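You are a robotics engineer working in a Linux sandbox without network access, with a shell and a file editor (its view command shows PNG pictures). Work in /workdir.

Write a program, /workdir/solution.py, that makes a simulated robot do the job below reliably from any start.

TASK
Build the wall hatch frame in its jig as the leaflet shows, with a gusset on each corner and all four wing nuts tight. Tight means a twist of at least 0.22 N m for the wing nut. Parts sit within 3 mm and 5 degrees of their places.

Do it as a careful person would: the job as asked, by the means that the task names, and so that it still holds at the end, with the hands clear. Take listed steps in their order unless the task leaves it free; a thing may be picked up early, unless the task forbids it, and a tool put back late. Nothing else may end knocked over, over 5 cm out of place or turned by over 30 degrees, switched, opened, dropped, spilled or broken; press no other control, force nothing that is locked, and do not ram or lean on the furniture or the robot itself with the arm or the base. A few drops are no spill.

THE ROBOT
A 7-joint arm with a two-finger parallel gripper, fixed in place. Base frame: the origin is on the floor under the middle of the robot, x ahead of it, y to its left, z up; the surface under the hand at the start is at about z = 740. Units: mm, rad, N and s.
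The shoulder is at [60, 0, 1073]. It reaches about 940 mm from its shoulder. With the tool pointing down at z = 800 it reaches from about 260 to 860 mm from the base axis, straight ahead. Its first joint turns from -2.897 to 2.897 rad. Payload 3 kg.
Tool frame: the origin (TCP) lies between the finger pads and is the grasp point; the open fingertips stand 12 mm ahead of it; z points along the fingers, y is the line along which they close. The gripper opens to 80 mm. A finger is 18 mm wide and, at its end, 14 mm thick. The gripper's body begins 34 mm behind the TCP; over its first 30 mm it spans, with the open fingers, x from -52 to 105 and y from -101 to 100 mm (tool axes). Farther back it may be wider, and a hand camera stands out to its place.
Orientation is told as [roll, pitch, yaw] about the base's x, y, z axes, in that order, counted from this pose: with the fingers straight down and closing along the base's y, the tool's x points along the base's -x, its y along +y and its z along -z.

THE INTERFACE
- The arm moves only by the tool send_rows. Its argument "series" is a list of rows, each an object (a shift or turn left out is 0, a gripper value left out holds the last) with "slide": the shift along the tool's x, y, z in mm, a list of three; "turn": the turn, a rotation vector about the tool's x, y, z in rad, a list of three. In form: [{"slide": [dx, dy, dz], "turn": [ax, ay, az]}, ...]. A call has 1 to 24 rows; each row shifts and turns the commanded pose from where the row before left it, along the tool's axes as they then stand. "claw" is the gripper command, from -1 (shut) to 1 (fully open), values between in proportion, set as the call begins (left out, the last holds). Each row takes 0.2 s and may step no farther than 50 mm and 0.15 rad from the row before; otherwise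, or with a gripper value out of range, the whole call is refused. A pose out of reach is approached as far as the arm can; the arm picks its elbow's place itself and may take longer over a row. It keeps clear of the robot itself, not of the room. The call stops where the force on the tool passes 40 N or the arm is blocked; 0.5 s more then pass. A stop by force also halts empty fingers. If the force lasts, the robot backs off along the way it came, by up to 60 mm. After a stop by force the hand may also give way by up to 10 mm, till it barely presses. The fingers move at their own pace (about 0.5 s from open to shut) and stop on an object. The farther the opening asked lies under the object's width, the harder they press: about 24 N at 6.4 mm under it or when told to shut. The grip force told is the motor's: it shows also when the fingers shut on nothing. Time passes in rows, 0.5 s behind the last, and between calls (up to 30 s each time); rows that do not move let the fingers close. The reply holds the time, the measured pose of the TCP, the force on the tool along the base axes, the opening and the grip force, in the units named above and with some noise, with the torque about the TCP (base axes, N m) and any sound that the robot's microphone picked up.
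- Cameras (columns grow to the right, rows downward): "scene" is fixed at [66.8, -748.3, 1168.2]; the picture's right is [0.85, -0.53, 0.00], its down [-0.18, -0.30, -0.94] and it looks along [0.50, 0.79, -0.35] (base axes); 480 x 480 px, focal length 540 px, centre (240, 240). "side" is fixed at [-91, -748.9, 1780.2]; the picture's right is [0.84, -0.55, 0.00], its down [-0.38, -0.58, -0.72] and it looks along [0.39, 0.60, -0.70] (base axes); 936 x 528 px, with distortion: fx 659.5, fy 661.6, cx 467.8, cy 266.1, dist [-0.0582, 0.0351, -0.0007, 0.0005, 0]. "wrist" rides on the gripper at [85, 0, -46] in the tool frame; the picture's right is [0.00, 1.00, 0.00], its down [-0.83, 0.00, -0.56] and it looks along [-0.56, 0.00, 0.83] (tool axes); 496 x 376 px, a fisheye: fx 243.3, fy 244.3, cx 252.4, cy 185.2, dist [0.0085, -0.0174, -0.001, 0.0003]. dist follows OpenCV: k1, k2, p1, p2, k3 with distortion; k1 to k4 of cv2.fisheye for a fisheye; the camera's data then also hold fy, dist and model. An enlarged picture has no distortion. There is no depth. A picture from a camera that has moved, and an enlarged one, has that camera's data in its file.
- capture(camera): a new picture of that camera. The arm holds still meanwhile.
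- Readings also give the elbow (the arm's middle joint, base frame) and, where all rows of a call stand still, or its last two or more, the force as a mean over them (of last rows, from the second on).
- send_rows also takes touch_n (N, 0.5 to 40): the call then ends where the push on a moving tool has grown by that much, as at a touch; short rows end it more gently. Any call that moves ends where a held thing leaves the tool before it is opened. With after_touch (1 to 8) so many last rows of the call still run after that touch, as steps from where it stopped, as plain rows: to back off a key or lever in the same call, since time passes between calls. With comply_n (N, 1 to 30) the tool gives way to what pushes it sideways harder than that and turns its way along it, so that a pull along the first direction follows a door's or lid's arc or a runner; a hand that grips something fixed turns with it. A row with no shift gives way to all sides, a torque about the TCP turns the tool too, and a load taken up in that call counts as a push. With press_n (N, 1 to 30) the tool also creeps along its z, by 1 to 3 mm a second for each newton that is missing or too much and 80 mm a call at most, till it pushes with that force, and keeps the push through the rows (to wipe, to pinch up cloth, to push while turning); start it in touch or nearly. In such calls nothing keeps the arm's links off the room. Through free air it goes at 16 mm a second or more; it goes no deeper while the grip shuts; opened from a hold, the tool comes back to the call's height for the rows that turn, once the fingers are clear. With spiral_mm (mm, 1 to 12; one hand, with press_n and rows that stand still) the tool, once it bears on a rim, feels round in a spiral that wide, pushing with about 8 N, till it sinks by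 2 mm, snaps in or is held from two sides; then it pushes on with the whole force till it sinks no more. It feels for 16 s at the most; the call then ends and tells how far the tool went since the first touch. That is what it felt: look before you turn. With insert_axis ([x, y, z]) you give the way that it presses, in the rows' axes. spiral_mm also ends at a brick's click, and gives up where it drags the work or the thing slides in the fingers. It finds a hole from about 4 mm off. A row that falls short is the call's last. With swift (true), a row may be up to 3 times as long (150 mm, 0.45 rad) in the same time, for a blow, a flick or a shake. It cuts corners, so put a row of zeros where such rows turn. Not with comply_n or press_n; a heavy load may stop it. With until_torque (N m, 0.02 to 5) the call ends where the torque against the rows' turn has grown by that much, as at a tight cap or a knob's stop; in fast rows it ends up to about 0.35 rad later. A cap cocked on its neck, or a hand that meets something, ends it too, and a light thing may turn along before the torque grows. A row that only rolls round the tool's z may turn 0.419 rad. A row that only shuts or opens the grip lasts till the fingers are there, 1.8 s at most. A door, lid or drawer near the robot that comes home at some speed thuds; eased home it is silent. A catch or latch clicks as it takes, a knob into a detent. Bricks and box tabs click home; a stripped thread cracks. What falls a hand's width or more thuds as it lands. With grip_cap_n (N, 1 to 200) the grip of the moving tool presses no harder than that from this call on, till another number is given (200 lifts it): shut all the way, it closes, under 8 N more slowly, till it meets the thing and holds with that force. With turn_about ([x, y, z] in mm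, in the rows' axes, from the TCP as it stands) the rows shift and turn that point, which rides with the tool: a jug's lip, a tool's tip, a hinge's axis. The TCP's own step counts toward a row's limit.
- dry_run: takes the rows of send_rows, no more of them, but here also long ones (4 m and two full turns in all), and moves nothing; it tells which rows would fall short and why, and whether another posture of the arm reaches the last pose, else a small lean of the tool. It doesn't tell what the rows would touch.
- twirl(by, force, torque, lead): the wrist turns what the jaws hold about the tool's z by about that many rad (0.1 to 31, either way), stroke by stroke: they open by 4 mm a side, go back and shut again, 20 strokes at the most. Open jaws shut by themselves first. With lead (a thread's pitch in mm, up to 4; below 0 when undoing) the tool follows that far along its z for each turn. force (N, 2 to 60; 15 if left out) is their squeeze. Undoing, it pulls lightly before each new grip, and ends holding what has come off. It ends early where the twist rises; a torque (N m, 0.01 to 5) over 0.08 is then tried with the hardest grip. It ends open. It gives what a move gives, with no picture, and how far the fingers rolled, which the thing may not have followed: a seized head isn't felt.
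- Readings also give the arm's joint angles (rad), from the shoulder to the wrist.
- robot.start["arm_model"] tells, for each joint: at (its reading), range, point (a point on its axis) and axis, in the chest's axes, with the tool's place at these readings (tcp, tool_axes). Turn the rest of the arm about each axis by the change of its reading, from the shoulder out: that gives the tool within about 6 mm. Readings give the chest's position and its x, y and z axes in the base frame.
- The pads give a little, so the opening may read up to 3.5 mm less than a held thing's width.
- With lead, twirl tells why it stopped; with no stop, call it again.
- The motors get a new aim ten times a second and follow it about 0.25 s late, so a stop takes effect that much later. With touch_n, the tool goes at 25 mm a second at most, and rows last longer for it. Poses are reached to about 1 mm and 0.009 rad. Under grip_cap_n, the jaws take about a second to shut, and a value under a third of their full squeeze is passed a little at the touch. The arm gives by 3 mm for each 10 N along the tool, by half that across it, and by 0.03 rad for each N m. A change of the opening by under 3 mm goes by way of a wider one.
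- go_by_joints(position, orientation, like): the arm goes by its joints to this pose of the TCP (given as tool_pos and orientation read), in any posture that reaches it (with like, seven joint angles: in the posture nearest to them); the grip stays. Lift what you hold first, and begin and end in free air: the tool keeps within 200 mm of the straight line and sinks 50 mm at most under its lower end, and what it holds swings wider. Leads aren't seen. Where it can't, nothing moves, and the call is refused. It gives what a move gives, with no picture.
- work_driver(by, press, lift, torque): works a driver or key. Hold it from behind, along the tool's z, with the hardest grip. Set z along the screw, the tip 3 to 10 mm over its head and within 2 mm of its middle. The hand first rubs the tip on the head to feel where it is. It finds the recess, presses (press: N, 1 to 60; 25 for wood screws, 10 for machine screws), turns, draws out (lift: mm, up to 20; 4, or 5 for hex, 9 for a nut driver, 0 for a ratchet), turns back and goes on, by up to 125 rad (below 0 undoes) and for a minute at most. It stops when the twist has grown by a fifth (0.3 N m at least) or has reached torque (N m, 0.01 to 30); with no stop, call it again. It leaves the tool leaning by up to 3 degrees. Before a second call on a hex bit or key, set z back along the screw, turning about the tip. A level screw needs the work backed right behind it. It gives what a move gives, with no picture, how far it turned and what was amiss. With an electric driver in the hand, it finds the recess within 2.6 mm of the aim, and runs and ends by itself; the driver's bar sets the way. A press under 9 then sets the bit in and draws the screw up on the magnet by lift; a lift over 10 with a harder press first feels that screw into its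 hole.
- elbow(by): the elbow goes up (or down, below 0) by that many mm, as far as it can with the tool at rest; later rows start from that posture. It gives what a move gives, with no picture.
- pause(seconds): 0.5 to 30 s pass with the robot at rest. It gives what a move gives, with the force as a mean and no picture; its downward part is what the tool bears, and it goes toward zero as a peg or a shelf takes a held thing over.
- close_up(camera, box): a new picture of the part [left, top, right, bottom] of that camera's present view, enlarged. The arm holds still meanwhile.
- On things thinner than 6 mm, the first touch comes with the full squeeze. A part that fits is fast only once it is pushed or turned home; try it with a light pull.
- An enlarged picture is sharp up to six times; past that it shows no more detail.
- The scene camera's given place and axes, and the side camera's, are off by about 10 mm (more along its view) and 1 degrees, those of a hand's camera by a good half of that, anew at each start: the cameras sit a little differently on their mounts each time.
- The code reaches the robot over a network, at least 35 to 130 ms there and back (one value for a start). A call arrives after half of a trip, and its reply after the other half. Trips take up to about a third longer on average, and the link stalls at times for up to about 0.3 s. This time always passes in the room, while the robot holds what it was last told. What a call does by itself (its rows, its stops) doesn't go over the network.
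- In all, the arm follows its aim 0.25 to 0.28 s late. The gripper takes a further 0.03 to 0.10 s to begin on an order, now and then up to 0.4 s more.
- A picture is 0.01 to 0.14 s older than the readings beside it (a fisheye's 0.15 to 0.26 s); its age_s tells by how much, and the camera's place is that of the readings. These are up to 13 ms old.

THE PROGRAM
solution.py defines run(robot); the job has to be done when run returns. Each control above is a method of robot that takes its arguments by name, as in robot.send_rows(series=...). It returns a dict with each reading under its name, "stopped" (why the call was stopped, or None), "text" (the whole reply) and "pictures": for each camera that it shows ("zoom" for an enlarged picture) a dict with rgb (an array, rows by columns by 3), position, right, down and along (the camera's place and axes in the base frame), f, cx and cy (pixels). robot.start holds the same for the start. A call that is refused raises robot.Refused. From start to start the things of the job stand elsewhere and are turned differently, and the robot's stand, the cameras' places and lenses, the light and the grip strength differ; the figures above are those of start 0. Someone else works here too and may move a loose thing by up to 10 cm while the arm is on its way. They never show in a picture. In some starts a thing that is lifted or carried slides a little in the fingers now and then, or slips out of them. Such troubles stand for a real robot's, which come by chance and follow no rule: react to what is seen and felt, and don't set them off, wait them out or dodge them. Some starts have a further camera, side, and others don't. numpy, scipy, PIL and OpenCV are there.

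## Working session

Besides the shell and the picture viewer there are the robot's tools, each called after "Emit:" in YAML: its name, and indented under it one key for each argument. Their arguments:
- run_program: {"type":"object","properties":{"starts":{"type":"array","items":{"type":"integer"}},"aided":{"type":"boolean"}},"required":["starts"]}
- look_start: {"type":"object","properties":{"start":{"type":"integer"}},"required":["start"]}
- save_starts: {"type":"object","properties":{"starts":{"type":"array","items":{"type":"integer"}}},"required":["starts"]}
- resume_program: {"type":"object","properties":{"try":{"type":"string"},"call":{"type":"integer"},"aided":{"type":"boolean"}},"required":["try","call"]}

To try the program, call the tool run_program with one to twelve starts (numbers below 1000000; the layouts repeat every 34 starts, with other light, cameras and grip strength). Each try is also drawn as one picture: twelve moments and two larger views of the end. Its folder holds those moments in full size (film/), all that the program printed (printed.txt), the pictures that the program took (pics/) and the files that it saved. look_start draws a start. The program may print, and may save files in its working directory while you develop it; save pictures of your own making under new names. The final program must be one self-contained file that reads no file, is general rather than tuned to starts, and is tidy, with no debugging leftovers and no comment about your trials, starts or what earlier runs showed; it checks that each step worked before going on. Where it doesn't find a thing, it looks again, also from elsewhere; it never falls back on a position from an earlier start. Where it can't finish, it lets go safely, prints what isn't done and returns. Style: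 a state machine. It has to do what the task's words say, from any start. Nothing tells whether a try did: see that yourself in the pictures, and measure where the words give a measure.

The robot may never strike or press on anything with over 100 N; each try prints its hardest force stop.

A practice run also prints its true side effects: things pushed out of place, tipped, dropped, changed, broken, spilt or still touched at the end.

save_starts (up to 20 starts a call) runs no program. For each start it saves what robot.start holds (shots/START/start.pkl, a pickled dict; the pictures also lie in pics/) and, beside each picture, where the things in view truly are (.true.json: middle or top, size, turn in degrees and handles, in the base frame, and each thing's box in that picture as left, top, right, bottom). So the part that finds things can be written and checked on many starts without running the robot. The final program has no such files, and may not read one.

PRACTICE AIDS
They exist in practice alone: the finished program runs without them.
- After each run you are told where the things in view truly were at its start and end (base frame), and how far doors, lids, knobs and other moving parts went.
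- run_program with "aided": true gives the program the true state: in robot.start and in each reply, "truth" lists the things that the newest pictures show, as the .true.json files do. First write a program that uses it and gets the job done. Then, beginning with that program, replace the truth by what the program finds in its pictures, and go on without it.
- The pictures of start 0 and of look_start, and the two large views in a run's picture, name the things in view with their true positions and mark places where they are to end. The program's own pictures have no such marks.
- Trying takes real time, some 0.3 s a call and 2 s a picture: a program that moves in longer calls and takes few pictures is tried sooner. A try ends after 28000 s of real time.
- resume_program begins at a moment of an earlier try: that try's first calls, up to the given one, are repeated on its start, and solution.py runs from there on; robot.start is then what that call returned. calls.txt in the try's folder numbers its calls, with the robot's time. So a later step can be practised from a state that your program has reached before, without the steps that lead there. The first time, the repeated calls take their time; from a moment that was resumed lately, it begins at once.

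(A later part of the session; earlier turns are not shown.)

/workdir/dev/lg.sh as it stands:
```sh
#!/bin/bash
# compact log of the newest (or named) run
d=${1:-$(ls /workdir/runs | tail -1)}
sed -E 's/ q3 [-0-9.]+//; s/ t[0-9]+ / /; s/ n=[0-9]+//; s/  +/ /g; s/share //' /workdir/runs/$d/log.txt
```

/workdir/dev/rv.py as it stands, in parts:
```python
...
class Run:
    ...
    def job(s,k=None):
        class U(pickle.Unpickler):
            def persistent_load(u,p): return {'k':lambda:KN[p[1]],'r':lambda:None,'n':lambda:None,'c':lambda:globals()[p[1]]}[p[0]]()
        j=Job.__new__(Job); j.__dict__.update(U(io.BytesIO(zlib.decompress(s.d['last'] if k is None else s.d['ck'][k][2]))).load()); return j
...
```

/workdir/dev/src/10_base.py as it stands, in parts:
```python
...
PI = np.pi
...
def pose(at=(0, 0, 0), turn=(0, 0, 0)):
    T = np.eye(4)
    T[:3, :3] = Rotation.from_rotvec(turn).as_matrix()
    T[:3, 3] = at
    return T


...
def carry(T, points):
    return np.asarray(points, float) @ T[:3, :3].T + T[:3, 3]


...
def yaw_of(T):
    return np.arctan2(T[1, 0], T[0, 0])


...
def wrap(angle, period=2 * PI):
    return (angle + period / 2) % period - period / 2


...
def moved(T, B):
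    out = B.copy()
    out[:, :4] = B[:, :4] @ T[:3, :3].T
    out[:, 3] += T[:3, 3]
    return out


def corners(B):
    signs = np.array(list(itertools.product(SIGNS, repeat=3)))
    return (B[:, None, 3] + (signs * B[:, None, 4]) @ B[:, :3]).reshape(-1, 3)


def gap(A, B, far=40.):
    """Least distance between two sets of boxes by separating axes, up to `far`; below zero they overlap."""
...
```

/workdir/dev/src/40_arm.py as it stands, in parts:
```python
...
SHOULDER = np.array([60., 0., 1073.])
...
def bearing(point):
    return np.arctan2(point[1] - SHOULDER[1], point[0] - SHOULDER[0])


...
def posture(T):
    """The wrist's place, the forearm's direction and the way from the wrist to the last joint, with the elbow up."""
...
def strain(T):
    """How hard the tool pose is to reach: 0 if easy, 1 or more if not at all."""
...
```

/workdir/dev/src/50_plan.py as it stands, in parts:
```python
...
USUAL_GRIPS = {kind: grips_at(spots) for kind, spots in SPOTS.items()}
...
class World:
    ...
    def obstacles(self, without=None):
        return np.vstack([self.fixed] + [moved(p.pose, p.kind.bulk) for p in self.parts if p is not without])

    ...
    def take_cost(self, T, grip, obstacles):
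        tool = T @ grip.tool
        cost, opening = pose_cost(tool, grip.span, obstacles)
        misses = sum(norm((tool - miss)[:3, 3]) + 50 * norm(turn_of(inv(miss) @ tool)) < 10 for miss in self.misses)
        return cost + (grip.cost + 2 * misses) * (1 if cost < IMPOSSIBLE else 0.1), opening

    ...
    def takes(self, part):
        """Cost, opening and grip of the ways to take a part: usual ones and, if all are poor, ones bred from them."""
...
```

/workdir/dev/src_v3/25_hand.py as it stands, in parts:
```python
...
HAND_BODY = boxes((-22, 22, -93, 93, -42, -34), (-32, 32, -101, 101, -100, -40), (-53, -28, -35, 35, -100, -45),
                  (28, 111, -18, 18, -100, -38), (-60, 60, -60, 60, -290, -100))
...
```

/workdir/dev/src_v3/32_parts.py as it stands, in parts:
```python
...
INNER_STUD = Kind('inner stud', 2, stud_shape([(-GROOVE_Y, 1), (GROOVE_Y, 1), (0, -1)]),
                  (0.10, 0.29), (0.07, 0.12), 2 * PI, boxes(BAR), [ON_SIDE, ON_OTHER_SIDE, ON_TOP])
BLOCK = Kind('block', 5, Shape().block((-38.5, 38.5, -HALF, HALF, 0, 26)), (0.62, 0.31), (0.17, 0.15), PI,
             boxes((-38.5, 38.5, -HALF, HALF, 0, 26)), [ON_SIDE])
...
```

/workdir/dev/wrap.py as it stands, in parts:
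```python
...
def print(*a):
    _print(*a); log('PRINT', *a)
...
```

Emit:
run_program:
  starts: [17,18,19,20,21,22,23,24]

```text
start 17: the program ran to its end; ended at 1273 s after 647 calls; force stops 0; side effects: none; picture: runs/029_start17/film.png
truly, at the start (base frame, mm): notched rail middle [333.0, 596.0, 768.0], turned 45.0 degrees; drilled end stud middle [229.0, 676.0, 759.0], turned 49.0 degrees; grooved inner stud middle [550.0, 289.0, 759.0], turned 38.0 degrees; notched rail middle [327.0, 683.0, 768.0], turned 37.0 degrees; drilled end stud middle [141.0, 668.0, 759.0], turned 45.0 degrees; grooved inner stud middle [582.0, 241.0, 759.0], turned 43.0 degrees; short blocking piece middle [584.0, 46.0, 753.0], turned 131.0 degrees; short blocking piece middle [581.0, 169.0, 753.0], turned 47.0 degrees; short blocking piece middle [705.0, 242.0, 753.0], turned 88.0 degrees; short blocking piece middle [615.0, 103.0, 753.0], turned 0.0 degrees; short blocking piece middle [772.0, 341.0, 753.0], turned -23.0 degrees; corner gusset middle [149.0, 465.0, 746.0], turned 34.0 degrees; corner gusset middle [305.0, 359.0, 746.0], turned -43.0 degrees; corner gusset middle [367.0, 271.0, 746.0], turned -118.0 degrees; corner gusset middle [445.0, 142.0, 746.0], turned -142.0 degrees; wing nut middle [243.0, 382.0, 749.0], turned -21.0 degrees
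truly, at the end (base frame, mm): notched rail middle [385.0, 378.0, 781.0], turned 135.0 degrees; drilled end stud middle [357.0, 535.0, 771.0], turned -135.0 degrees; grooved inner stud middle [480.0, 411.0, 771.0], turned 45.0 degrees; notched rail middle [514.0, 506.0, 781.0], turned 135.0 degrees; drilled end stud middle [541.0, 349.0, 771.0], turned 45.0 degrees; grooved inner stud middle [419.0, 473.0, 771.0], turned -135.0 degrees; short blocking piece middle [364.0, 480.0, 777.0], turned 135.0 degrees; short blocking piece middle [534.0, 404.0, 777.0], turned -45.0 degrees; short blocking piece middle [413.0, 528.0, 777.0], turned 135.0 degrees; short blocking piece middle [450.0, 442.0, 777.0], turned 135.0 degrees; short blocking piece middle [486.0, 356.0, 777.0], turned -45.0 degrees; corner gusset middle [421.0, 577.0, 796.0], turned -135.0 degrees; corner gusset middle [477.0, 307.0, 796.0], turned 45.0 degrees; corner gusset middle [584.0, 414.0, 796.0], turned 134.0 degrees; corner gusset middle [314.0, 470.0, 796.0], turned -44.0 degrees; wing nut middle [293.0, 470.0, 811.0], turned 51.0 degrees
bring: the part has slipped out of the fingers
calls 647 real 1839

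start 18: the program ran to its end; ended at 1449 s after 718 calls; force stops 0; side effects: none; picture: runs/029_start18/film.png
truly, at the start (base frame, mm): notched rail middle [509.0, 455.0, 768.0], turned -1.0 degrees; drilled end stud middle [583.0, 555.0, 759.0], turned -6.0 degrees; grooved inner stud middle [553.0, 53.0, 759.0], turned 4.0 degrees; notched rail middle [490.0, 498.0, 768.0], turned -1.0 degrees; drilled end stud middle [545.0, 607.0, 759.0], turned 0.0 degrees; grooved inner stud middle [555.0, -8.0, 759.0], turned -4.0 degrees; short blocking piece middle [332.0, -141.0, 753.0], turned -126.0 degrees; short blocking piece middle [364.0, 27.0, 753.0], turned -166.0 degrees; short blocking piece middle [737.0, -36.0, 753.0], turned 101.0 degrees; short blocking piece middle [509.0, -131.0, 753.0], turned 8.0 degrees; short blocking piece middle [603.0, -55.0, 753.0], turned 172.0 degrees; corner gusset middle [375.0, 387.0, 746.0], turned -37.0 degrees; corner gusset middle [373.0, 282.0, 746.0], turned 90.0 degrees; corner gusset middle [373.0, 199.0, 746.0], turned -172.0 degrees; corner gusset middle [377.0, 121.0, 746.0], turned 89.0 degrees; wing nut middle [397.0, 615.0, 749.0], turned -79.0 degrees
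truly, at the end (base frame, mm): notched rail middle [620.0, 245.0, 781.0], turned 90.0 degrees; drilled end stud middle [531.0, 376.0, 771.0], turned 180.0 degrees; grooved inner stud middle [530.0, 202.0, 771.0], turned 0.0 degrees; notched rail middle [439.0, 245.0, 781.0], turned 90.0 degrees; drilled end stud middle [530.0, 114.0, 771.0], turned 0.0 degrees; grooved inner stud middle [530.0, 288.0, 771.0], turned 180.0 degrees; short blocking piece middle [563.0, 157.0, 777.0], turned -90.0 degrees; short blocking piece middle [495.0, 159.0, 777.0], turned -90.0 degrees; short blocking piece middle [564.0, 331.0, 777.0], turned -91.0 degrees; short blocking piece middle [496.0, 332.0, 777.0], turned 89.0 degrees; short blocking piece middle [530.0, 245.0, 777.0], turned -90.0 degrees; corner gusset middle [605.0, 131.0, 796.0], turned 89.0 degrees; corner gusset middle [605.0, 361.0, 796.0], turned -179.0 degrees; corner gusset middle [454.0, 130.0, 796.0], turned 0.0 degrees; corner gusset middle [455.0, 360.0, 796.0], turned -90.0 degrees; wing nut middle [621.0, 376.0, 811.0], turned -129.0 degrees
start_thread: the wing nut does not catch its thread
bring: the part has slipped out of the fingers
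calls 718 real 2103

start 19: the program ran to its end; ended at 1445 s after 711 calls; force stops 0; side effects: none; picture: runs/029_start19/film.png
truly, at the start (base frame, mm): notched rail middle [565.0, 200.0, 768.0], turned -1.0 degrees; drilled end stud middle [630.0, 301.0, 759.0], turned 3.0 degrees; grooved inner stud middle [694.0, -204.0, 759.0], turned 175.0 degrees; notched rail middle [605.0, 252.0, 768.0], turned 0.0 degrees; drilled end stud middle [722.0, 407.0, 759.0], turned -138.0 degrees; grooved inner stud middle [609.0, -262.0, 759.0], turned 2.0 degrees; short blocking piece middle [448.0, -311.0, 753.0], turned -76.0 degrees; short blocking piece middle [561.0, -330.0, 753.0], turned 148.0 degrees; short blocking piece middle [493.0, -388.0, 753.0], turned 2.0 degrees; short blocking piece middle [843.0, -272.0, 753.0], turned 46.0 degrees; short blocking piece middle [652.0, -335.0, 753.0], turned -121.0 degrees; corner gusset middle [483.0, 139.0, 746.0], turned -20.0 degrees; corner gusset middle [455.0, 41.0, 746.0], turned -99.0 degrees; corner gusset middle [470.0, -45.0, 746.0], turned -172.0 degrees; corner gusset middle [438.0, -126.0, 746.0], turned -92.0 degrees; wing nut middle [543.0, 349.0, 749.0], turned 90.0 degrees
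truly, at the end (base frame, mm): notched rail middle [721.0, -5.0, 781.0], turned -90.0 degrees; drilled end stud middle [630.0, 126.0, 771.0], turned 180.0 degrees; grooved inner stud middle [630.0, -48.0, 771.0], turned 0.0 degrees; notched rail middle [539.0, -5.0, 781.0], turned -90.0 degrees; drilled end stud middle [630.0, -136.0, 771.0], turned 0.0 degrees; grooved inner stud middle [630.0, 39.0, 771.0], turned 180.0 degrees; short blocking piece middle [664.0, 82.0, 777.0], turned 90.0 degrees; short blocking piece middle [630.0, -4.0, 777.0], turned 90.0 degrees; short blocking piece middle [596.0, 83.0, 777.0], turned 90.0 degrees; short blocking piece middle [596.0, -91.0, 777.0], turned -90.0 degrees; short blocking piece middle [664.0, -92.0, 777.0], turned 90.0 degrees; corner gusset middle [705.0, 111.0, 796.0], turned -179.0 degrees; corner gusset middle [554.0, 110.0, 796.0], turned -91.0 degrees; corner gusset middle [705.0, -119.0, 796.0], turned 90.0 degrees; corner gusset middle [554.0, -120.0, 796.0], turned 0.0 degrees; wing nut middle [721.0, 126.0, 811.0], turned 30.0 degrees
bring: the part has slipped out of the fingers
calls 711 real 1963

start 20: the program ran to its end; ended at 1389 s after 711 calls; force stops 0; side effects: none; picture: runs/029_start20/film.png
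truly, at the start (base frame, mm): notched rail middle [314.0, 563.0, 768.0], turned 52.0 degrees; drilled end stud middle [275.0, 713.0, 759.0], turned 27.0 degrees; grooved inner stud middle [683.0, 397.0, 759.0], turned 50.0 degrees; notched rail middle [317.0, 658.0, 768.0], turned 47.0 degrees; drilled end stud middle [243.0, 796.0, 759.0], turned 50.0 degrees; grooved inner stud middle [680.0, 318.0, 759.0], turned 44.0 degrees; short blocking piece middle [591.0, 192.0, 753.0], turned 138.0 degrees; short blocking piece middle [824.0, 340.0, 753.0], turned 55.0 degrees; short blocking piece middle [688.0, 263.0, 753.0], turned -134.0 degrees; short blocking piece middle [776.0, 216.0, 753.0], turned -136.0 degrees; short blocking piece middle [643.0, 75.0, 753.0], turned 129.0 degrees; corner gusset middle [106.0, 597.0, 746.0], turned 24.0 degrees; corner gusset middle [269.0, 409.0, 746.0], turned 118.0 degrees; corner gusset middle [395.0, 353.0, 746.0], turned -41.0 degrees; corner gusset middle [480.0, 252.0, 746.0], turned -19.0 degrees; wing nut middle [182.0, 620.0, 749.0], turned -19.0 degrees
truly, at the end (base frame, mm): notched rail middle [548.0, 541.0, 781.0], turned 135.0 degrees; drilled end stud middle [392.0, 570.0, 771.0], turned -135.0 degrees; grooved inner stud middle [515.0, 446.0, 771.0], turned 45.0 degrees; notched rail middle [421.0, 413.0, 781.0], turned 135.0 degrees; drilled end stud middle [576.0, 384.0, 771.0], turned 45.0 degrees; grooved inner stud middle [454.0, 508.0, 771.0], turned -135.0 degrees; short blocking piece middle [485.0, 477.0, 777.0], turned -45.0 degrees; short blocking piece middle [399.0, 515.0, 777.0], turned 135.0 degrees; short blocking piece middle [570.0, 439.0, 777.0], turned 134.0 degrees; short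 blocking piece middle [522.0, 391.0, 777.0], turned 134.0 degrees; short blocking piece middle [447.0, 563.0, 777.0], turned 135.0 degrees; corner gusset middle [619.0, 449.0, 796.0], turned 135.0 degrees; corner gusset middle [456.0, 611.0, 796.0], turned -134.0 degrees; corner gusset middle [512.0, 343.0, 796.0], turned 45.0 degrees; corner gusset middle [351.0, 505.0, 796.0], turned -46.0 degrees; wing nut middle [641.0, 448.0, 811.0], turned -126.0 degrees
grasp: the fingers did not get the gusset as meant
calls 711 real 1968

start 21: the program ran to its end; ended at 875 s after 413 calls; force stops 0; side effects: none; picture: runs/029_start21/film.png
truly, at the start (base frame, mm): notched rail middle [340.0, 588.0, 768.0], turned 49.0 degrees; drilled end stud middle [238.0, 676.0, 759.0], turned 44.0 degrees; grooved inner stud middle [600.0, 244.0, 759.0], turned 174.0 degrees; notched rail middle [325.0, 669.0, 768.0], turned 55.0 degrees; drilled end stud middle [190.0, 699.0, 759.0], turned 50.0 degrees; grooved inner stud middle [542.0, 570.0, 759.0], turned -43.0 degrees; short blocking piece middle [521.0, 105.0, 753.0], turned 2.0 degrees; short blocking piece middle [890.0, 287.0, 753.0], turned 87.0 degrees; short blocking piece middle [793.0, 317.0, 753.0], turned 126.0 degrees; short blocking piece middle [714.0, 286.0, 753.0], turned 159.0 degrees; short blocking piece middle [694.0, 384.0, 753.0], turned 66.0 degrees; corner gusset middle [226.0, 383.0, 746.0], turned -45.0 degrees; corner gusset middle [301.0, 340.0, 746.0], turned -36.0 degrees; corner gusset middle [351.0, 288.0, 746.0], turned -46.0 degrees; corner gusset middle [427.0, 199.0, 746.0], turned -147.0 degrees; wing nut middle [122.0, 495.0, 749.0], turned 99.0 degrees
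truly, at the end (base frame, mm): notched rail middle [385.0, 377.0, 780.0], turned 135.0 degrees; drilled end stud middle [357.0, 535.0, 771.0], turned -135.0 degrees; grooved inner stud middle [418.0, 472.0, 771.0], turned -135.0 degrees; notched rail middle [513.0, 506.0, 780.0], turned 135.0 degrees; drilled end stud middle [541.0, 349.0, 771.0], turned 45.0 degrees; grooved inner stud middle [480.0, 411.0, 771.0], turned 45.0 degrees; short blocking piece middle [449.0, 441.0, 777.0], turned 136.0 degrees; short blocking piece middle [890.0, 287.0, 753.0], turned 87.0 degrees; short blocking piece middle [364.0, 479.0, 777.0], turned -46.0 degrees; short blocking piece middle [412.0, 527.0, 777.0], turned -46.0 degrees; short blocking piece middle [534.0, 404.0, 777.0], turned -46.0 degrees; corner gusset middle [226.0, 383.0, 746.0], turned -45.0 degrees; corner gusset middle [301.0, 340.0, 746.0], turned -36.0 degrees; corner gusset middle [351.0, 288.0, 746.0], turned -46.0 degrees; corner gusset middle [427.0, 199.0, 746.0], turned -147.0 degrees; wing nut middle [122.0, 495.0, 749.0], turned 99.0 degrees
grasp: the fingers did not get the inner stud as meant
grasp: the fingers did not get the inner stud as meant
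grasp: the fingers did not get the inner stud as meant
grasp: the fingers did not get the inner stud as meant
grasp: the fingers did not get the inner stud as meant
No block can be got at.
Not done: 1 x block.
Not done: 4 x gusset.
Not done: 4 x wing nut.
calls 413 real 1182

start 22: the program ran to its end; ended at 738 s after 407 calls; force stops 0; side effects: none; picture: runs/029_start22/film.png
truly, at the start (base frame, mm): notched rail middle [342.0, 514.0, 768.0], turned 41.0 degrees; drilled end stud middle [277.0, 619.0, 759.0], turned 45.0 degrees; grooved inner stud middle [560.0, 473.0, 759.0], turned -39.0 degrees; notched rail middle [275.0, 554.0, 768.0], turned 46.0 degrees; drilled end stud middle [137.0, 684.0, 755.0], turned 156.0 degrees; grooved inner stud middle [708.0, 256.0, 759.0], turned 50.0 degrees; short blocking piece middle [584.0, 152.0, 753.0], turned -133.0 degrees; short blocking piece middle [702.0, 94.0, 753.0], turned -29.0 degrees; short blocking piece middle [606.0, 250.0, 753.0], turned -116.0 degrees; short blocking piece middle [679.0, 348.0, 753.0], turned -55.0 degrees; short blocking piece middle [783.0, 206.0, 753.0], turned 65.0 degrees; corner gusset middle [211.0, 368.0, 746.0], turned -31.0 degrees; corner gusset middle [273.0, 289.0, 746.0], turned 23.0 degrees; corner gusset middle [331.0, 209.0, 746.0], turned -35.0 degrees; corner gusset middle [386.0, 161.0, 746.0], turned -130.0 degrees; wing nut middle [50.0, 477.0, 749.0], turned 15.0 degrees
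truly, at the end (base frame, mm): notched rail middle [513.0, 436.0, 780.0], turned -45.0 degrees; drilled end stud middle [357.0, 464.0, 771.0], turned -135.0 degrees; grooved inner stud middle [479.0, 340.0, 771.0], turned 45.0 degrees; notched rail middle [385.0, 307.0, 780.0], turned -45.0 degrees; drilled end stud middle [541.0, 278.0, 771.0], turned 45.0 degrees; grooved inner stud middle [419.0, 402.0, 771.0], turned -135.0 degrees; short blocking piece middle [449.0, 371.0, 777.0], turned 134.0 degrees; short blocking piece middle [412.0, 457.0, 777.0], turned 135.0 degrees; short blocking piece middle [364.0, 409.0, 777.0], turned -45.0 degrees; short blocking piece middle [534.0, 334.0, 777.0], turned 135.0 degrees; short blocking piece middle [486.0, 285.0, 777.0], turned 135.0 degrees; corner gusset middle [421.0, 506.0, 796.0], turned -136.0 degrees; corner gusset middle [476.0, 236.0, 796.0], turned 44.0 degrees; corner gusset middle [313.0, 399.0, 796.0], turned -45.0 degrees; corner gusset middle [442.0, 176.0, 752.0], turned -134.0 degrees; wing nut middle [50.0, 477.0, 749.0], turned 15.0 degrees
bring: the part has slipped out of the fingers
ion.py", line 1837, in _step2
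    t = time.process_time(); r = _step(s, state); t = time.process_time() - t
                                 ~~~~~^^^^^^^^^^
  File "solution.py", line 1316, in step
    return state()
  File "solution.py", line 1434, in search
    while world.missing(kind) and self.find_stray(kind, views):
                                  ~~~~~~~~~~~~~~~^^^^^^^^^^^^^
  File "solution.py", line 1368, in find_stray
    found = [self.world.confirm(kind, T, self.closer_views(views, kind, T), self.white)
                                         ~~~~~~~~~~~~~~~~~^^^^^^^^^^^^^^^^
  File "solution.py", line 1362, in closer_views
    self.travel(view.tool)
    ~~~~~~~~~~~^^^^^^^^^^^
  File "solution.py", line 1336, in travel
    if world and world.cramped(leg[-1]) and not (arm.loaded and leg is legs[-1]):
                               ~~~^^^^
IndexError: list index out of range

calls 407 real 932

start 23: the program ran to its end; ended at 1731 s after 808 calls; force stops 0; side effects: none; picture: runs/029_start23/film.png
truly, at the start (base frame, mm): notched rail middle [297.0, 495.0, 768.0], turned 45.0 degrees; drilled end stud middle [257.0, 612.0, 759.0], turned 48.0 degrees; grooved inner stud middle [635.0, 273.0, 759.0], turned 46.0 degrees; notched rail middle [292.0, 558.0, 768.0], turned 40.0 degrees; drilled end stud middle [198.0, 711.0, 759.0], turned 8.0 degrees; grooved inner stud middle [742.0, 312.0, 759.0], turned 43.0 degrees; short blocking piece middle [598.0, 0.0, 753.0], turned -93.0 degrees; short blocking piece middle [635.0, 195.0, 753.0], turned 34.0 degrees; short blocking piece middle [790.0, 271.0, 753.0], turned 28.0 degrees; short blocking piece middle [655.0, 108.0, 753.0], turned -49.0 degrees; short blocking piece middle [732.0, 159.0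, 753.0], turned -156.0 degrees; corner gusset middle [270.0, 368.0, 746.0], turned 100.0 degrees; corner gusset middle [368.0, 281.0, 746.0], turned -37.0 degrees; corner gusset middle [433.0, 226.0, 746.0], turned -158.0 degrees; corner gusset middle [523.0, 155.0, 746.0], turned -104.0 degrees; wing nut middle [150.0, 455.0, 749.0], turned 52.0 degrees
truly, at the end (base frame, mm): notched rail middle [548.0, 471.0, 781.0], turned -45.0 degrees; drilled end stud middle [392.0, 499.0, 771.0], turned -135.0 degrees; grooved inner stud middle [453.0, 438.0, 771.0], turned -135.0 degrees; notched rail middle [420.0, 343.0, 781.0], turned -45.0 degrees; drilled end stud middle [576.0, 314.0, 771.0], turned 45.0 degrees; grooved inner stud middle [515.0, 376.0, 771.0], turned 45.0 degrees; short blocking piece middle [447.0, 493.0, 777.0], turned -45.0 degrees; short blocking piece middle [484.0, 407.0, 777.0], turned -45.0 degrees; short blocking piece middle [399.0, 444.0, 777.0], turned 135.0 degrees; short blocking piece middle [569.0, 369.0, 777.0], turned 134.0 degrees; short blocking piece middle [521.0, 321.0, 777.0], turned 135.0 degrees; corner gusset middle [619.0, 379.0, 796.0], turned 135.0 degrees; corner gusset middle [512.0, 271.0, 796.0], turned 44.0 degrees; corner gusset middle [350.0, 436.0, 796.0], turned -45.0 degrees; corner gusset middle [456.0, 542.0, 796.0], turned -134.0 degrees; wing nut middle [640.0, 378.0, 811.0], turned 41.0 degrees
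grasp: the hand touched something on its way down to the end stud
grasp: the hand touched something on its way down to the end stud
grasp: the hand touched something on its way down to the end stud
grasp: the fingers did not get the wing nut as meant
grasp: the fingers did not get the wing nut as meant
calls 808 real 2538

start 24: the program ran to its end; ended at 1360 s after 699 calls; force stops 0; side effects: none; picture: runs/029_start24/film.png
truly, at the start (base frame, mm): notched rail middle [280.0, 612.0, 768.0], turned 43.0 degrees; drilled end stud middle [249.0, 747.0, 759.0], turned 56.0 degrees; grooved inner stud middle [582.0, 378.0, 759.0], turned 40.0 degrees; notched rail middle [251.0, 648.0, 768.0], turned 47.0 degrees; drilled end stud middle [260.0, 853.0, 759.0], turned 42.0 degrees; grooved inner stud middle [616.0, 291.0, 759.0], turned 45.0 degrees; short blocking piece middle [566.0, 191.0, 753.0], turned 45.0 degrees; short blocking piece middle [786.0, 496.0, 753.0], turned 66.0 degrees; short blocking piece middle [710.0, 258.0, 753.0], turned 102.0 degrees; short blocking piece middle [617.0, 155.0, 753.0], turned 134.0 degrees; short blocking piece middle [591.0, 79.0, 753.0], turned -179.0 degrees; corner gusset middle [234.0, 477.0, 746.0], turned -45.0 degrees; corner gusset middle [306.0, 406.0, 746.0], turned -127.0 degrees; corner gusset middle [368.0, 340.0, 746.0], turned -69.0 degrees; corner gusset middle [472.0, 235.0, 746.0], turned -134.0 degrees; wing nut middle [120.0, 671.0, 749.0], turned -171.0 degrees
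truly, at the end (base frame, mm): notched rail middle [385.0, 448.0, 781.0], turned 135.0 degrees; drilled end stud middle [357.0, 606.0, 771.0], turned -135.0 degrees; grooved inner stud middle [480.0, 481.0, 771.0], turned 45.0 degrees; notched rail middle [513.0, 576.0, 781.0], turned 135.0 degrees; drilled end stud middle [541.0, 420.0, 771.0], turned 45.0 degrees; grooved inner stud middle [419.0, 543.0, 771.0], turned -135.0 degrees; short blocking piece middle [534.0, 474.0, 777.0], turned -46.0 degrees; short blocking piece middle [486.0, 427.0, 777.0], turned -46.0 degrees; short blocking piece middle [364.0, 551.0, 777.0], turned -45.0 degrees; short blocking piece middle [413.0, 598.0, 777.0], turned -45.0 degrees; short blocking piece middle [450.0, 513.0, 777.0], turned -45.0 degrees; corner gusset middle [316.0, 541.0, 796.0], turned -46.0 degrees; corner gusset middle [421.0, 647.0, 796.0], turned -135.0 degrees; corner gusset middle [477.0, 378.0, 796.0], turned 46.0 degrees; corner gusset middle [583.0, 484.0, 796.0], turned 134.0 degrees; wing nut middle [605.0, 484.0, 811.0], turned -129.0 degrees
calls 699 real 1860
```

```bash
cd /workdir/dev; python3 sm.py 029 | cut -c1-330
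```

```text
029_start17
 116@276 gusse (209,-216)>(115,75) c2.9 gb !bring: the part has slipped out of the finge  recover119  search120  {stray gusset [176 -144 -6] y-2.02 p0.00 r-0.00 m0.83 flat v304} 
 151@366 wing  (350,-61)>(-130,90) c2.5 gba[hand v374 0.62 0.1,0.0,0.0]nt
029_start18
 96@232 block (376,-21)>(-87,-34) c4.7 g[hand v238 0.80 -2.3,-0.0,-0.0]bae~pr
 134@308 gusse (123,-153)>(-115,-75) c5.3 gba[hand v317 0.90 0.2,0.0,2.0 r-0.06]ee~pr
 160@448 wing  (295,-134)>(-130,-90) c4.1 gba[hand v456 0.81 -6.8,-0.0,4.4]nanananana[hand v498 0.54 0.5,0.0,0.0]n !start_thread: the wing nut does not catch it  recover175 b !bring: the part has slipped out of the finge  recover177  search178  {stray wing nut [-122 -150 -9] y1.78 p0.01 r-0.01 m0.69 flat v527} 
029_start19
 3@28 rail (-205,-65)>(0,90) c2.0 gb !bring: the part has slipped out of the finge  recover6  search7  {stray rail [-201 -66 7] y1.55 p-0.00 r-0.01 m0.60 flat v55}  {stray rail [-205 -152 6] y-1.59 p0.01 r3.05 m0.33 odd v61} 
 107@295 block (267,213)>(87,-34) c7.4 g[hand v302 0.93 1.2,-0.0,-1.7 r-0.03]bae~pr
 136@361 gusse (121,-192)>(115,-75) c3.5 g[hand v368 0.90 -1.3,-0.0,-0.0]baee~pr
029_start20
 52@146 inner (197,84)>(44,0) c3.4 g[hand v152 0.63 -1.4,-0.0,-0.0]baee~pr
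 88@222 block (338,143)>(300,100) c7.7 w19 gbS[hand v229 0.76 -2.6,0.0,-0.0]
 101@250 block (390,21)>(330,40) c7.0 w19 gbS[hand v258 0.74 -3.9,-0.0,-0.4 r0.08]
 135@328 gusse (-353,-182)>(115,-75) c2.0 g !grasp: the fingers did not get the gusset as  recover137  search138  {stray gusset [-277 -159 -6] y1.12 p-0.02 r0.01 m0.76 flat v355} 
029_start21
 3@28 inner (-24,156)>(300,-80) c6.9 w19 g !grasp: the fingers did not get the inner stu  recover5  search6  {stray inner stud [-26 155 7] y-2.95 p0.00 r-0.05 m0.63 flat v54} 
 62@186 inner (-26,155)>(44,0) c7.4 g !grasp: the fingers did not get the inner stu  recover64  search65  {stray inner stud [-27 165 7] y-2.69 p0.01 r-0.06 m0.63 flat v213} 
 67@217 inner (-27,165)>(44,0) c4.8 g !grasp: the fingers did not get the inner stu  recover69  search70  {stray inner stud [-28 176 5] y-2.60 p0.02 r-0.06 m0.43 odd v243} 
 72@247 inner (-28,177)>(44,0) c6.3 g !grasp: the fingers did not get the inner stu  recover74  search75  {stray inner stud [-30 185 8] y-2.35 p-0.01 r-0.07 m0.62 flat v274} 
 77@278 inner (-30,185)>(44,0) c4.8 [inne v280 0.56 -0.5,0.2,0.0]g[hand v284 0.41 -8.6,-0.0,1.6 r0.05] !grasp: the fingers did not get the inner stu  recover79  search80  {stray inner stud [-38 200 11] y-1.76 p0.05 r-0.08 m0.59 odd v305} 
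 118@392 block (331,154)>(-87,-34) c4.1 gbae~pr !No block can be got at.  !Not done: 1 x block.  !Not done: 4 x gusset.  !Not done: 4 x wing nut. 
029_start22
 22@71 end s (-297,53)>(-130,0) c1.0 gbaee~pr search31  {stray end stud [-442 1 3] y-2.78 p0.27 r0.07 m0.50 odd v114} 
 131@359 gusse (31,-198)>(-115,-75) c3.9 g[hand v366 0.86 -1.4,-0.0,-0.0]baeepr
 140@379 gusse (104,-194)>(115,75) c3.5 gb !bring: the part has slipped out of the finge  recover143  search144  !ion.py", line 1837, in _step2 
029_start23
 22@70 end s (-306,-16)>(-130,0) c1.0 gbaeep~r
 31@97 end s (-418,13)>(-330,10) c6.0 w19 g !grasp: the hand touched something on its way  recover33  search34  {stray end stud [-417 13 7] y0.93 p-0.00 r-0.03 m0.59 flat v122} 
 36@124 end s (-417,14)>(-330,10) c6.6 w19 g !grasp: the hand touched something on its way  recover38  search39  {stray end stud [-417 14 6] y0.94 p0.00 r-0.07 m0.57 flat v150} 
 41@152 end s (-417,14)>(-330,10) c6.6 w19 g !grasp: the hand touched something on its way  recover43  search44  {stray end stud [-417 15 7] y0.93 p-0.00 r-0.03 m0.58 flat v179} 
 46@181 end s (-417,15)>(-330,10) c5.7 w19 gbS[hand v189 0.81 1.0,-0.0,2.9]
 187@628 wing  (312,196)>(270,130) c4.6 w14 g !grasp: the fingers did not get the wing nut   recover189  search190  {stray wing nut [312 199 -7] y1.62 p-0.01 r0.01 m0.51 flat v654} 
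 192@656 wing  (312,199)>(270,130) c5.0 w14 g !grasp: the fingers did not get the wing nut   recover194  search195  {stray wing nut [315 205 -9] y1.48 p-0.05 r-0.00 m0.54 flat v682} 
 197@684 wing  (314,205)>(270,130) c5.0 w14 gbS[hand v692 0.45 -1.2,-0.1,-0.0][wing v697 0.50 0.0,-0.5,-0.0 r0.15]
029_start24
 93@251 block (364,5)>(-87,-34) c3.2 g[hand v258 0.90 -1.2,0.0,-0.8]bae~pr
 126@335 gusse (212,-180)>(115,75) c2.0 gba[hand v343 0.92 0.2,-0.0,1.1 r-0.07]eepr
 170@524 wing  (270,-233)>(-130,-90) c2.8 gba[hand v533 0.52 -0.1,-0.0,0.0]nt
```

```bash
cd /workdir/dev; ./lg.sh 029_start21 | sed -n '/^3: /,/^6: /p;/^62: /,/^65: /p;/^67: /,/^70: /p;/^77: /,/^80: /p' | cut -c1-200; cat rv.py
```

```text
3: approach @28 inner stud [-24.4 156.2 -12.0] -> [300.0 -80.0 -12.0] PARK grip [-14.1 .0 32.8] w19 [.00 .00 .50 .60 .00] open 54 cost 6.9
 29 claw=0.352 [-11.7 156.2 87.8] o[.004 .499 -2.516] F[.3 .5 -.0] M[.04 .00 .03] w54.1 
 fit inner stud view 30 0.84 moved [.12 -.22 .00] [.000 -.000 .002] at [-24.48 156.44 -12.00] -3.115
4: grasp @30 
 31 touch_n=4 [-9.5 157.6 44.9] o[-.005 .499 -2.514] F[.1 .2 -.3] M[.00 .02 -.02] w54.1 
 32 touch_n=4 [-10.3 157.1 20.8] o[.004 .499 -2.518] F[.1 -.2 .2] M[.02 .00 .01] w54.1 
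 33 claw=-1 [-10.3 157.1 21.1] o[.002 .499 -2.519] F[-.2 -.1 .3] M[.00 .00 -.01] w22.2 
 34 claw=0.352 [-10.3 157.1 21.1] o[.002 .499 -2.519] F[.1 .0 .1] M[.01 -.04 -.02] w54.1 
PRINT grasp: the fingers did not get the inner stud as meant
5: recover @34 
 35 [-10.3 157.1 21.1] o[.002 .499 -2.519] F[-.2 .1 -.1] M[.00 -.02 .01] w54.1 
 36 [-10.1 156.2 70.3] o[.000 .501 -2.520] F[.2 -.3 .1] M[.01 -.01 -.01] w54.1 
6: search @36 
62: approach @186 inner stud [-25.7 154.9 -12.0] -> [43.5 .0 .0] fit grip [17.0 .0 36.0] w19 [.00 6.00 .00 .60 .00] open 54 cost 7.4
 187 claw=0.352 [-41.9 120.1 89.6] o[-.000 -.002 1.526] F[-.4 -.1 .1] M[.00 .02 .00] w54.1 
 188 claw=0.352 [-41.7 152.2 89.4] o[-.000 .001 .788] F[-.0 .2 -.3] M[.04 .03 .02] w54.1 
 fit inner stud view 189 0.65 moved [.25 .51 -.00] [-.000 -.000 .004] at [-25.85 154.36 -12.00] -2.950
63: grasp @189 
 190 touch_n=4 [-42.8 150.9 41.9] o[-.000 -.000 .788] F[-.1 .1 -.0] M[-.07 .03 -.02] w54.1 
 191 touch_n=4 [-42.1 151.1 24.0] o[-.000 .002 .798] F[.3 .3 -.1] M[.00 -.02 -.01] w54.1 
 192 claw=-1 [-43.3 154.1 25.3] o[.010 -.004 .777] F[3.5 6.4 .2] M[.25 -.08 -.64] w25.8 
 193 claw=0.352 [-43.1 153.5 25.4] o[.014 -.009 .776] F[.5 1.0 -.0] M[.03 .00 .00] w54.2 
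PRINT grasp: the fingers did not get the inner stud as meant
64: recover @193 
 194 [-43.1 153.5 25.4] o[.014 -.009 .776] F[-.2 -.2 .2] M[-.01 -.02 -.01] w54.2 
 195 [-43.0 151.5 73.7] o[-.004 -.006 .793] F[.2 -.3 .0] M[-.03 .02 -.01] w54.2 
65: search @195 
67: approach @217 inner stud [-27.0 165.2 -12.0] -> [43.5 .0 .0] fit grip [17.0 .0 30.0] w19 [.00 .00 .00 .60 .00] open 54 cost 4.8
 218 claw=0.352 [-41.9 159.7 87.0] o[-.002 .005 1.051] F[.5 .2 .1] M[-.02 -.04 .03] w54.1 
 fit inner stud view 219 0.69 moved [.21 .00 .00] [-.000 -.000 .010] at [-27.19 165.06 -12.00] -2.680
68: grasp @219 
 220 touch_n=4 [-42.5 157.5 42.5] o[-.000 -.002 1.056] F[.1 -.2 -.2] M[-.01 .00 .03] w54.1 
 221 touch_n=4 [-42.6 156.9 18.0] o[-.000 -.002 1.065] F[-.2 .2 -.6] M[.02 -.02 .04] w54.1 
 222 claw=-1 [-44.2 160.5 20.7] o[.014 -.007 1.041] F[3.5 7.8 .5] M[.16 -.04 -.72] w29.5 
 223 claw=0.352 [-44.1 160.5 21.0] o[.012 -.007 1.043] F[.2 1.2 .3] M[-.02 .00 .01] w53.9 
PRINT grasp: the fingers did not get the inner stud as meant
69: recover @223 
 224 [-44.1 160.6 20.9] o[.012 -.007 1.043] F[.2 -.2 .3] M[.04 -.03 .04] w53.9 
 225 [-43.4 157.2 67.7] o[-.000 -.000 1.065] F[-.2 -.3 .0] M[.00 .00 .02] w53.9 
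70: search @225 
77: approach @278 inner stud [-30.5 185.2 -12.0] -> [43.5 .0 .0] fit grip [17.0 .0 30.0] w19 [.00 .00 .00 .60 .00] open 54 cost 4.8
 279 claw=0.352 [-43.2 173.2 87.4] o[.002 .000 1.392] F[.1 .0 .1] M[.01 .03 .00] w54.0 
 fit inner stud view 280 0.56 moved [-.51 .20 .00] [-.000 -.000 .001] at [-29.99 185.37 -12.00] -2.351
78: grasp @280 
 281 touch_n=4 [-42.4 173.8 42.4] o[.002 .000 1.392] F[.1 .0 -.0] M[-.03 .00 .00] w54.0 
 282 touch_n=4 [-41.0 173.7 18.2] o[-.003 .004 1.385] F[.2 -.1 -.1] M[.01 -.02 -.03] w54.0 
 283 claw=-1 [-41.7 177.1 21.4] o[-.000 -.004 1.379] F[4.5 7.1 1.5] M[-.03 .08 -.16] w18.5 
 hand 0.41 moved [-8.58 -.01 1.60] [.000 .049 -.000] view 284
 285 claw=0.352 [-41.6 177.3 21.1] o[.002 -.004 1.379] F[-.1 .3 -.1] M[.01 -.02 -.03] w53.7 
PRINT grasp: the fingers did not get the inner stud as meant
79: recover @285 
 286 [-41.6 177.3 21.1] o[.002 -.004 1.379] F[.0 .0 .4] M[.03 .01 .00] w53.7 
 287 [-41.5 173.0 67.6] o[-.005 .002 1.388] F[-.2 -.0 .1] M[-.01 .01 .02] w53.7 
80: search @287 
"""rv.py RUN n n ... : the views of these calls with the fits drawn"""
import pickle,glob,time,json,sys,io,zlib
exec(''.join(open(f).read() for f in sorted(glob.glob('/workdir/dev/src/*.py'))))
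from PIL import Image
np.set_printoptions(suppress=True,linewidth=200,precision=3)
KN={k.name:k for k in (*KINDS,LEAFLET)}
class Run:
    def __init__(s,name):
        s.dir=f'/workdir/runs/{name}'; s.d=pickle.load(open(s.dir+'/dev.pkl','rb'))
        pics=sorted(glob.glob(s.dir+'/pics/*_zoom.png'),key=lambda f:int(f.split('/')[-1].split('_')[0]))[-len(s.d['views']):]
        s.views={v['n']:(v,p) for v,p in zip(s.d['views'],pics)}
    def view(s,n,mount=None):
        v,p=s.views[n]; V=View(dict(rgb=np.array(Image.open(p).convert('RGB')),f=v['f'],cx=v['c'][0],cy=v['c'][1]),v['tool'],v['width'],v['mount'] if mount is None else mount); V.n=n; return V
    def job(s,k=None):
        class U(pickle.Unpickler):
            def persistent_load(u,p): return {'k':lambda:KN[p[1]],'r':lambda:None,'n':lambda:None,'c':lambda:globals()[p[1]]}[p[0]]()
        j=Job.__new__(Job); j.__dict__.update(U(io.BytesIO(zlib.decompress(s.d['last'] if k is None else s.d['ck'][k][2]))).load()); return j
    def job_at(s,n): return s.job(max(i for i,c in enumerate(s.d['ck']) if c[0]<n))
def draw(v,items,scale=1,gain=1.3,dim=True):
    im=cv2.resize(np.clip((v.image-12)[...,::-1]*gain,0,255).astype(np.uint8),None,fx=scale,fy=scale,interpolation=cv2.INTER_CUBIC)
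    if dim: m=cv2.resize(v.free,None,fx=scale,fy=scale)==0; im[m]=im[m]*0.75
    for (sh,T),col in zip(items,itertools.cycle([(0,255,0),(255,0,255),(255,255,0)])):
        P=carry(T,sh.outline(carry(inv(T),v.eye))[0])
        for u in (v.pixels(P)+.5)*scale-.5:
            if abs(u).max()<5000: cv2.circle(im,tuple(np.round(u*8).astype(int)),8,col,-1,cv2.LINE_AA,3)
    cv2.putText(im,str(getattr(v,'n','')),(4,14),0,.5,(0,255,255),1)
    return im
def sheet(ims,cols=3,out='/workdir/dev/m.png'):
    ims=ims+[np.zeros_like(ims[0])]*(-len(ims)%min(cols,len(ims))); cols=min(cols,len(ims))
    cv2.imwrite(out,np.vstack([np.hstack(ims[i:i+cols]) for i in range(0,len(ims),cols)]))
if __name__=='__main__':
    R=Run(sys.argv[1]); ns=[int(a) for a in sys.argv[2:]]
    sheet([draw(R.view(n),[(KN[k].shape,T) for m,k,T in R.d['fits'] if m==n and k in KN][-3:]) for n in ns],3 if len(ns)!=4 else 2)
```

View /workdir/runs/029_start21/film.png

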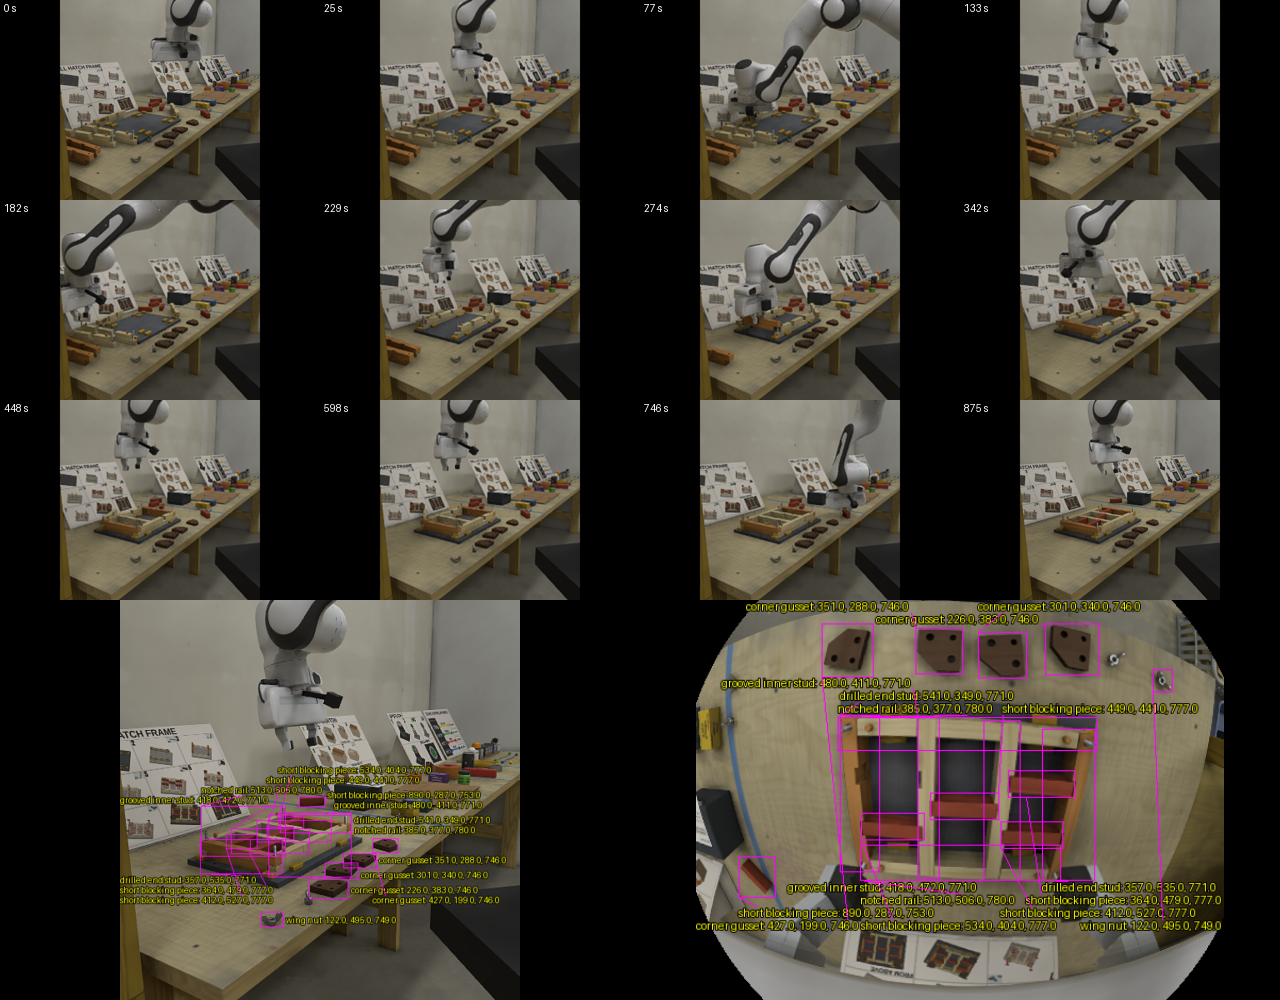

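```bash
cd /workdir/dev; export OMP_NUM_THREADS=1 OPENBLAS_NUM_THREADS=1; python3 rv.py 029_start21 30 54 189 213 284 305; cat > e4.py <<'E'
from a8b import *
R=Run('029_start21'); W=R.job(2).world; B=inv(W.bench)
print('leaflet',carry(B,corners(W.clutter[-1:])).round())
for p in W.parts:
    l=B@p.pose
    if (p.kind is INNER_STUD and l[1,3]>140) or (p.kind is BLOCK and norm(p.pose[:2,3]-SHOULDER[:2])>800):
        print(p.kind.name,l[:3,3].round(),yaw_of(l),norm(p.pose[:2,3]-SHOULDER[:2]),'rel yaw',wrap(yaw_of(p.pose)-bearing(p.pose[:3,3]),PI))
        for c,o,g in W.takes(p)[:12]: print('  ',round(c,1),round(o),g.spot.at,g.flip,g.manner.round(2))
        ob=W.obstacles(p)
        best=sorted(((W.take_cost(p.pose,g,ob)[0],g) for g in USUAL_GRIPS[p.kind]),key=first)[:4]
        for c,g in best: T=p.pose@g.tool; print('   usual',round(c,1),g.spot.at,g.width,g.flip,g.manner.round(2),'stretch',norm(posture(T)[0]-SHOULDER).round(),'strain',round(strain(T),2),'body',gap(moved(T,HAND_BODY),ob).round())
E
python3 e4.py
```

```text
leaflet [[-197.  220.    0.]
 [-188.  354.  269.]
 [-195.  248.  -13.]
 [-186.  381.  255.]
 [ 228.  193.    0.]
 [ 237.  326.  269.]
 [ 230.  220.  -13.]
 [ 239.  354.  255.]]
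block [421. 202.  -0.] 2.2986343562880087 876.9740740619595 rel yaw 1.1795083912280382
   usual 129.0 (27, 0, 6) 19 3.141592653589793 [ 0.    6.    0.75 -0.6   0.  ] stretch 724.0 strain 1.49 body -15.0
   usual 130.3 (14, 0, 6) 19 0 [ 0.    6.   -0.75 -0.6   0.  ] stretch 720.0 strain 1.3 body -21.0
   usual 132.3 (27, 0, 6) 19 0 [ 0.    6.   -0.75 -0.6   0.  ] stretch 724.0 strain 1.47 body -19.0
   usual 134.1 (14, 0, 6) 19 3.141592653589793 [ 0.    0.    0.75 -0.6   0.  ] stretch 721.0 strain 1.4 body -23.0
inner stud [-24. 156.  -0.] -3.117601031005716 746.2314421420181 rel yaw 1.5112985830016834
   6.9 54 (-17, 0, 18) 0 [0.  0.  0.5 0.6 0. ]
   6.9 54 (17, 0, 18) 0 [0.  0.  0.5 0.6 0. ]
   8.0 54 (17, 0, 18) 0 [0.   0.   0.25 0.6  0.  ]
   8.0 54 (17, 0, 18) 3.141592653589793 [ 0.    0.   -0.25  0.6   0.  ]
   8.2 54 (17, 0, 18) 0 [0.   6.   0.25 0.6  0.  ]
   8.2 54 (17, 0, 18) 3.141592653589793 [ 0.    6.   -0.25  0.6   0.  ]
   8.4 54 (-17, 0, 18) 0 [0.   0.   0.75 0.6  0.  ]
   8.4 54 (-17, 0, 18) 0 [0.  6.  0.5 0.6 0. ]
   8.4 54 (17, 0, 18) 0 [0.  6.  0.5 0.6 0. ]
   8.4 54 (17, 0, 18) 0 [0.   0.   0.75 0.6  0.  ]
   8.4 54 (17, 0, 18) 3.141592653589793 [ 0.    0.    0.75 -0.6   0.  ]
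   8.4 54 (56, 0, 18) 0 [0.   0.   0.25 0.6  0.  ]
   usual 6.9 (-17, 0, 18) 19 0 [0.  0.  0.5 0.6 0. ] stretch 635.0 strain 0 body 8.0
   usual 6.9 (17, 0, 18) 19 0 [0.  0.  0.5 0.6 0. ] stretch 639.0 strain 0 body 11.0
   usual 8.0 (17, 0, 18) 19 0 [0.   0.   0.25 0.6  0.  ] stretch 647.0 strain 0 body 2.0
   usual 8.0 (17, 0, 18) 19 3.141592653589793 [ 0.    0.   -0.25  0.6   0.  ] stretch 647.0 strain 0 body 2.0
```

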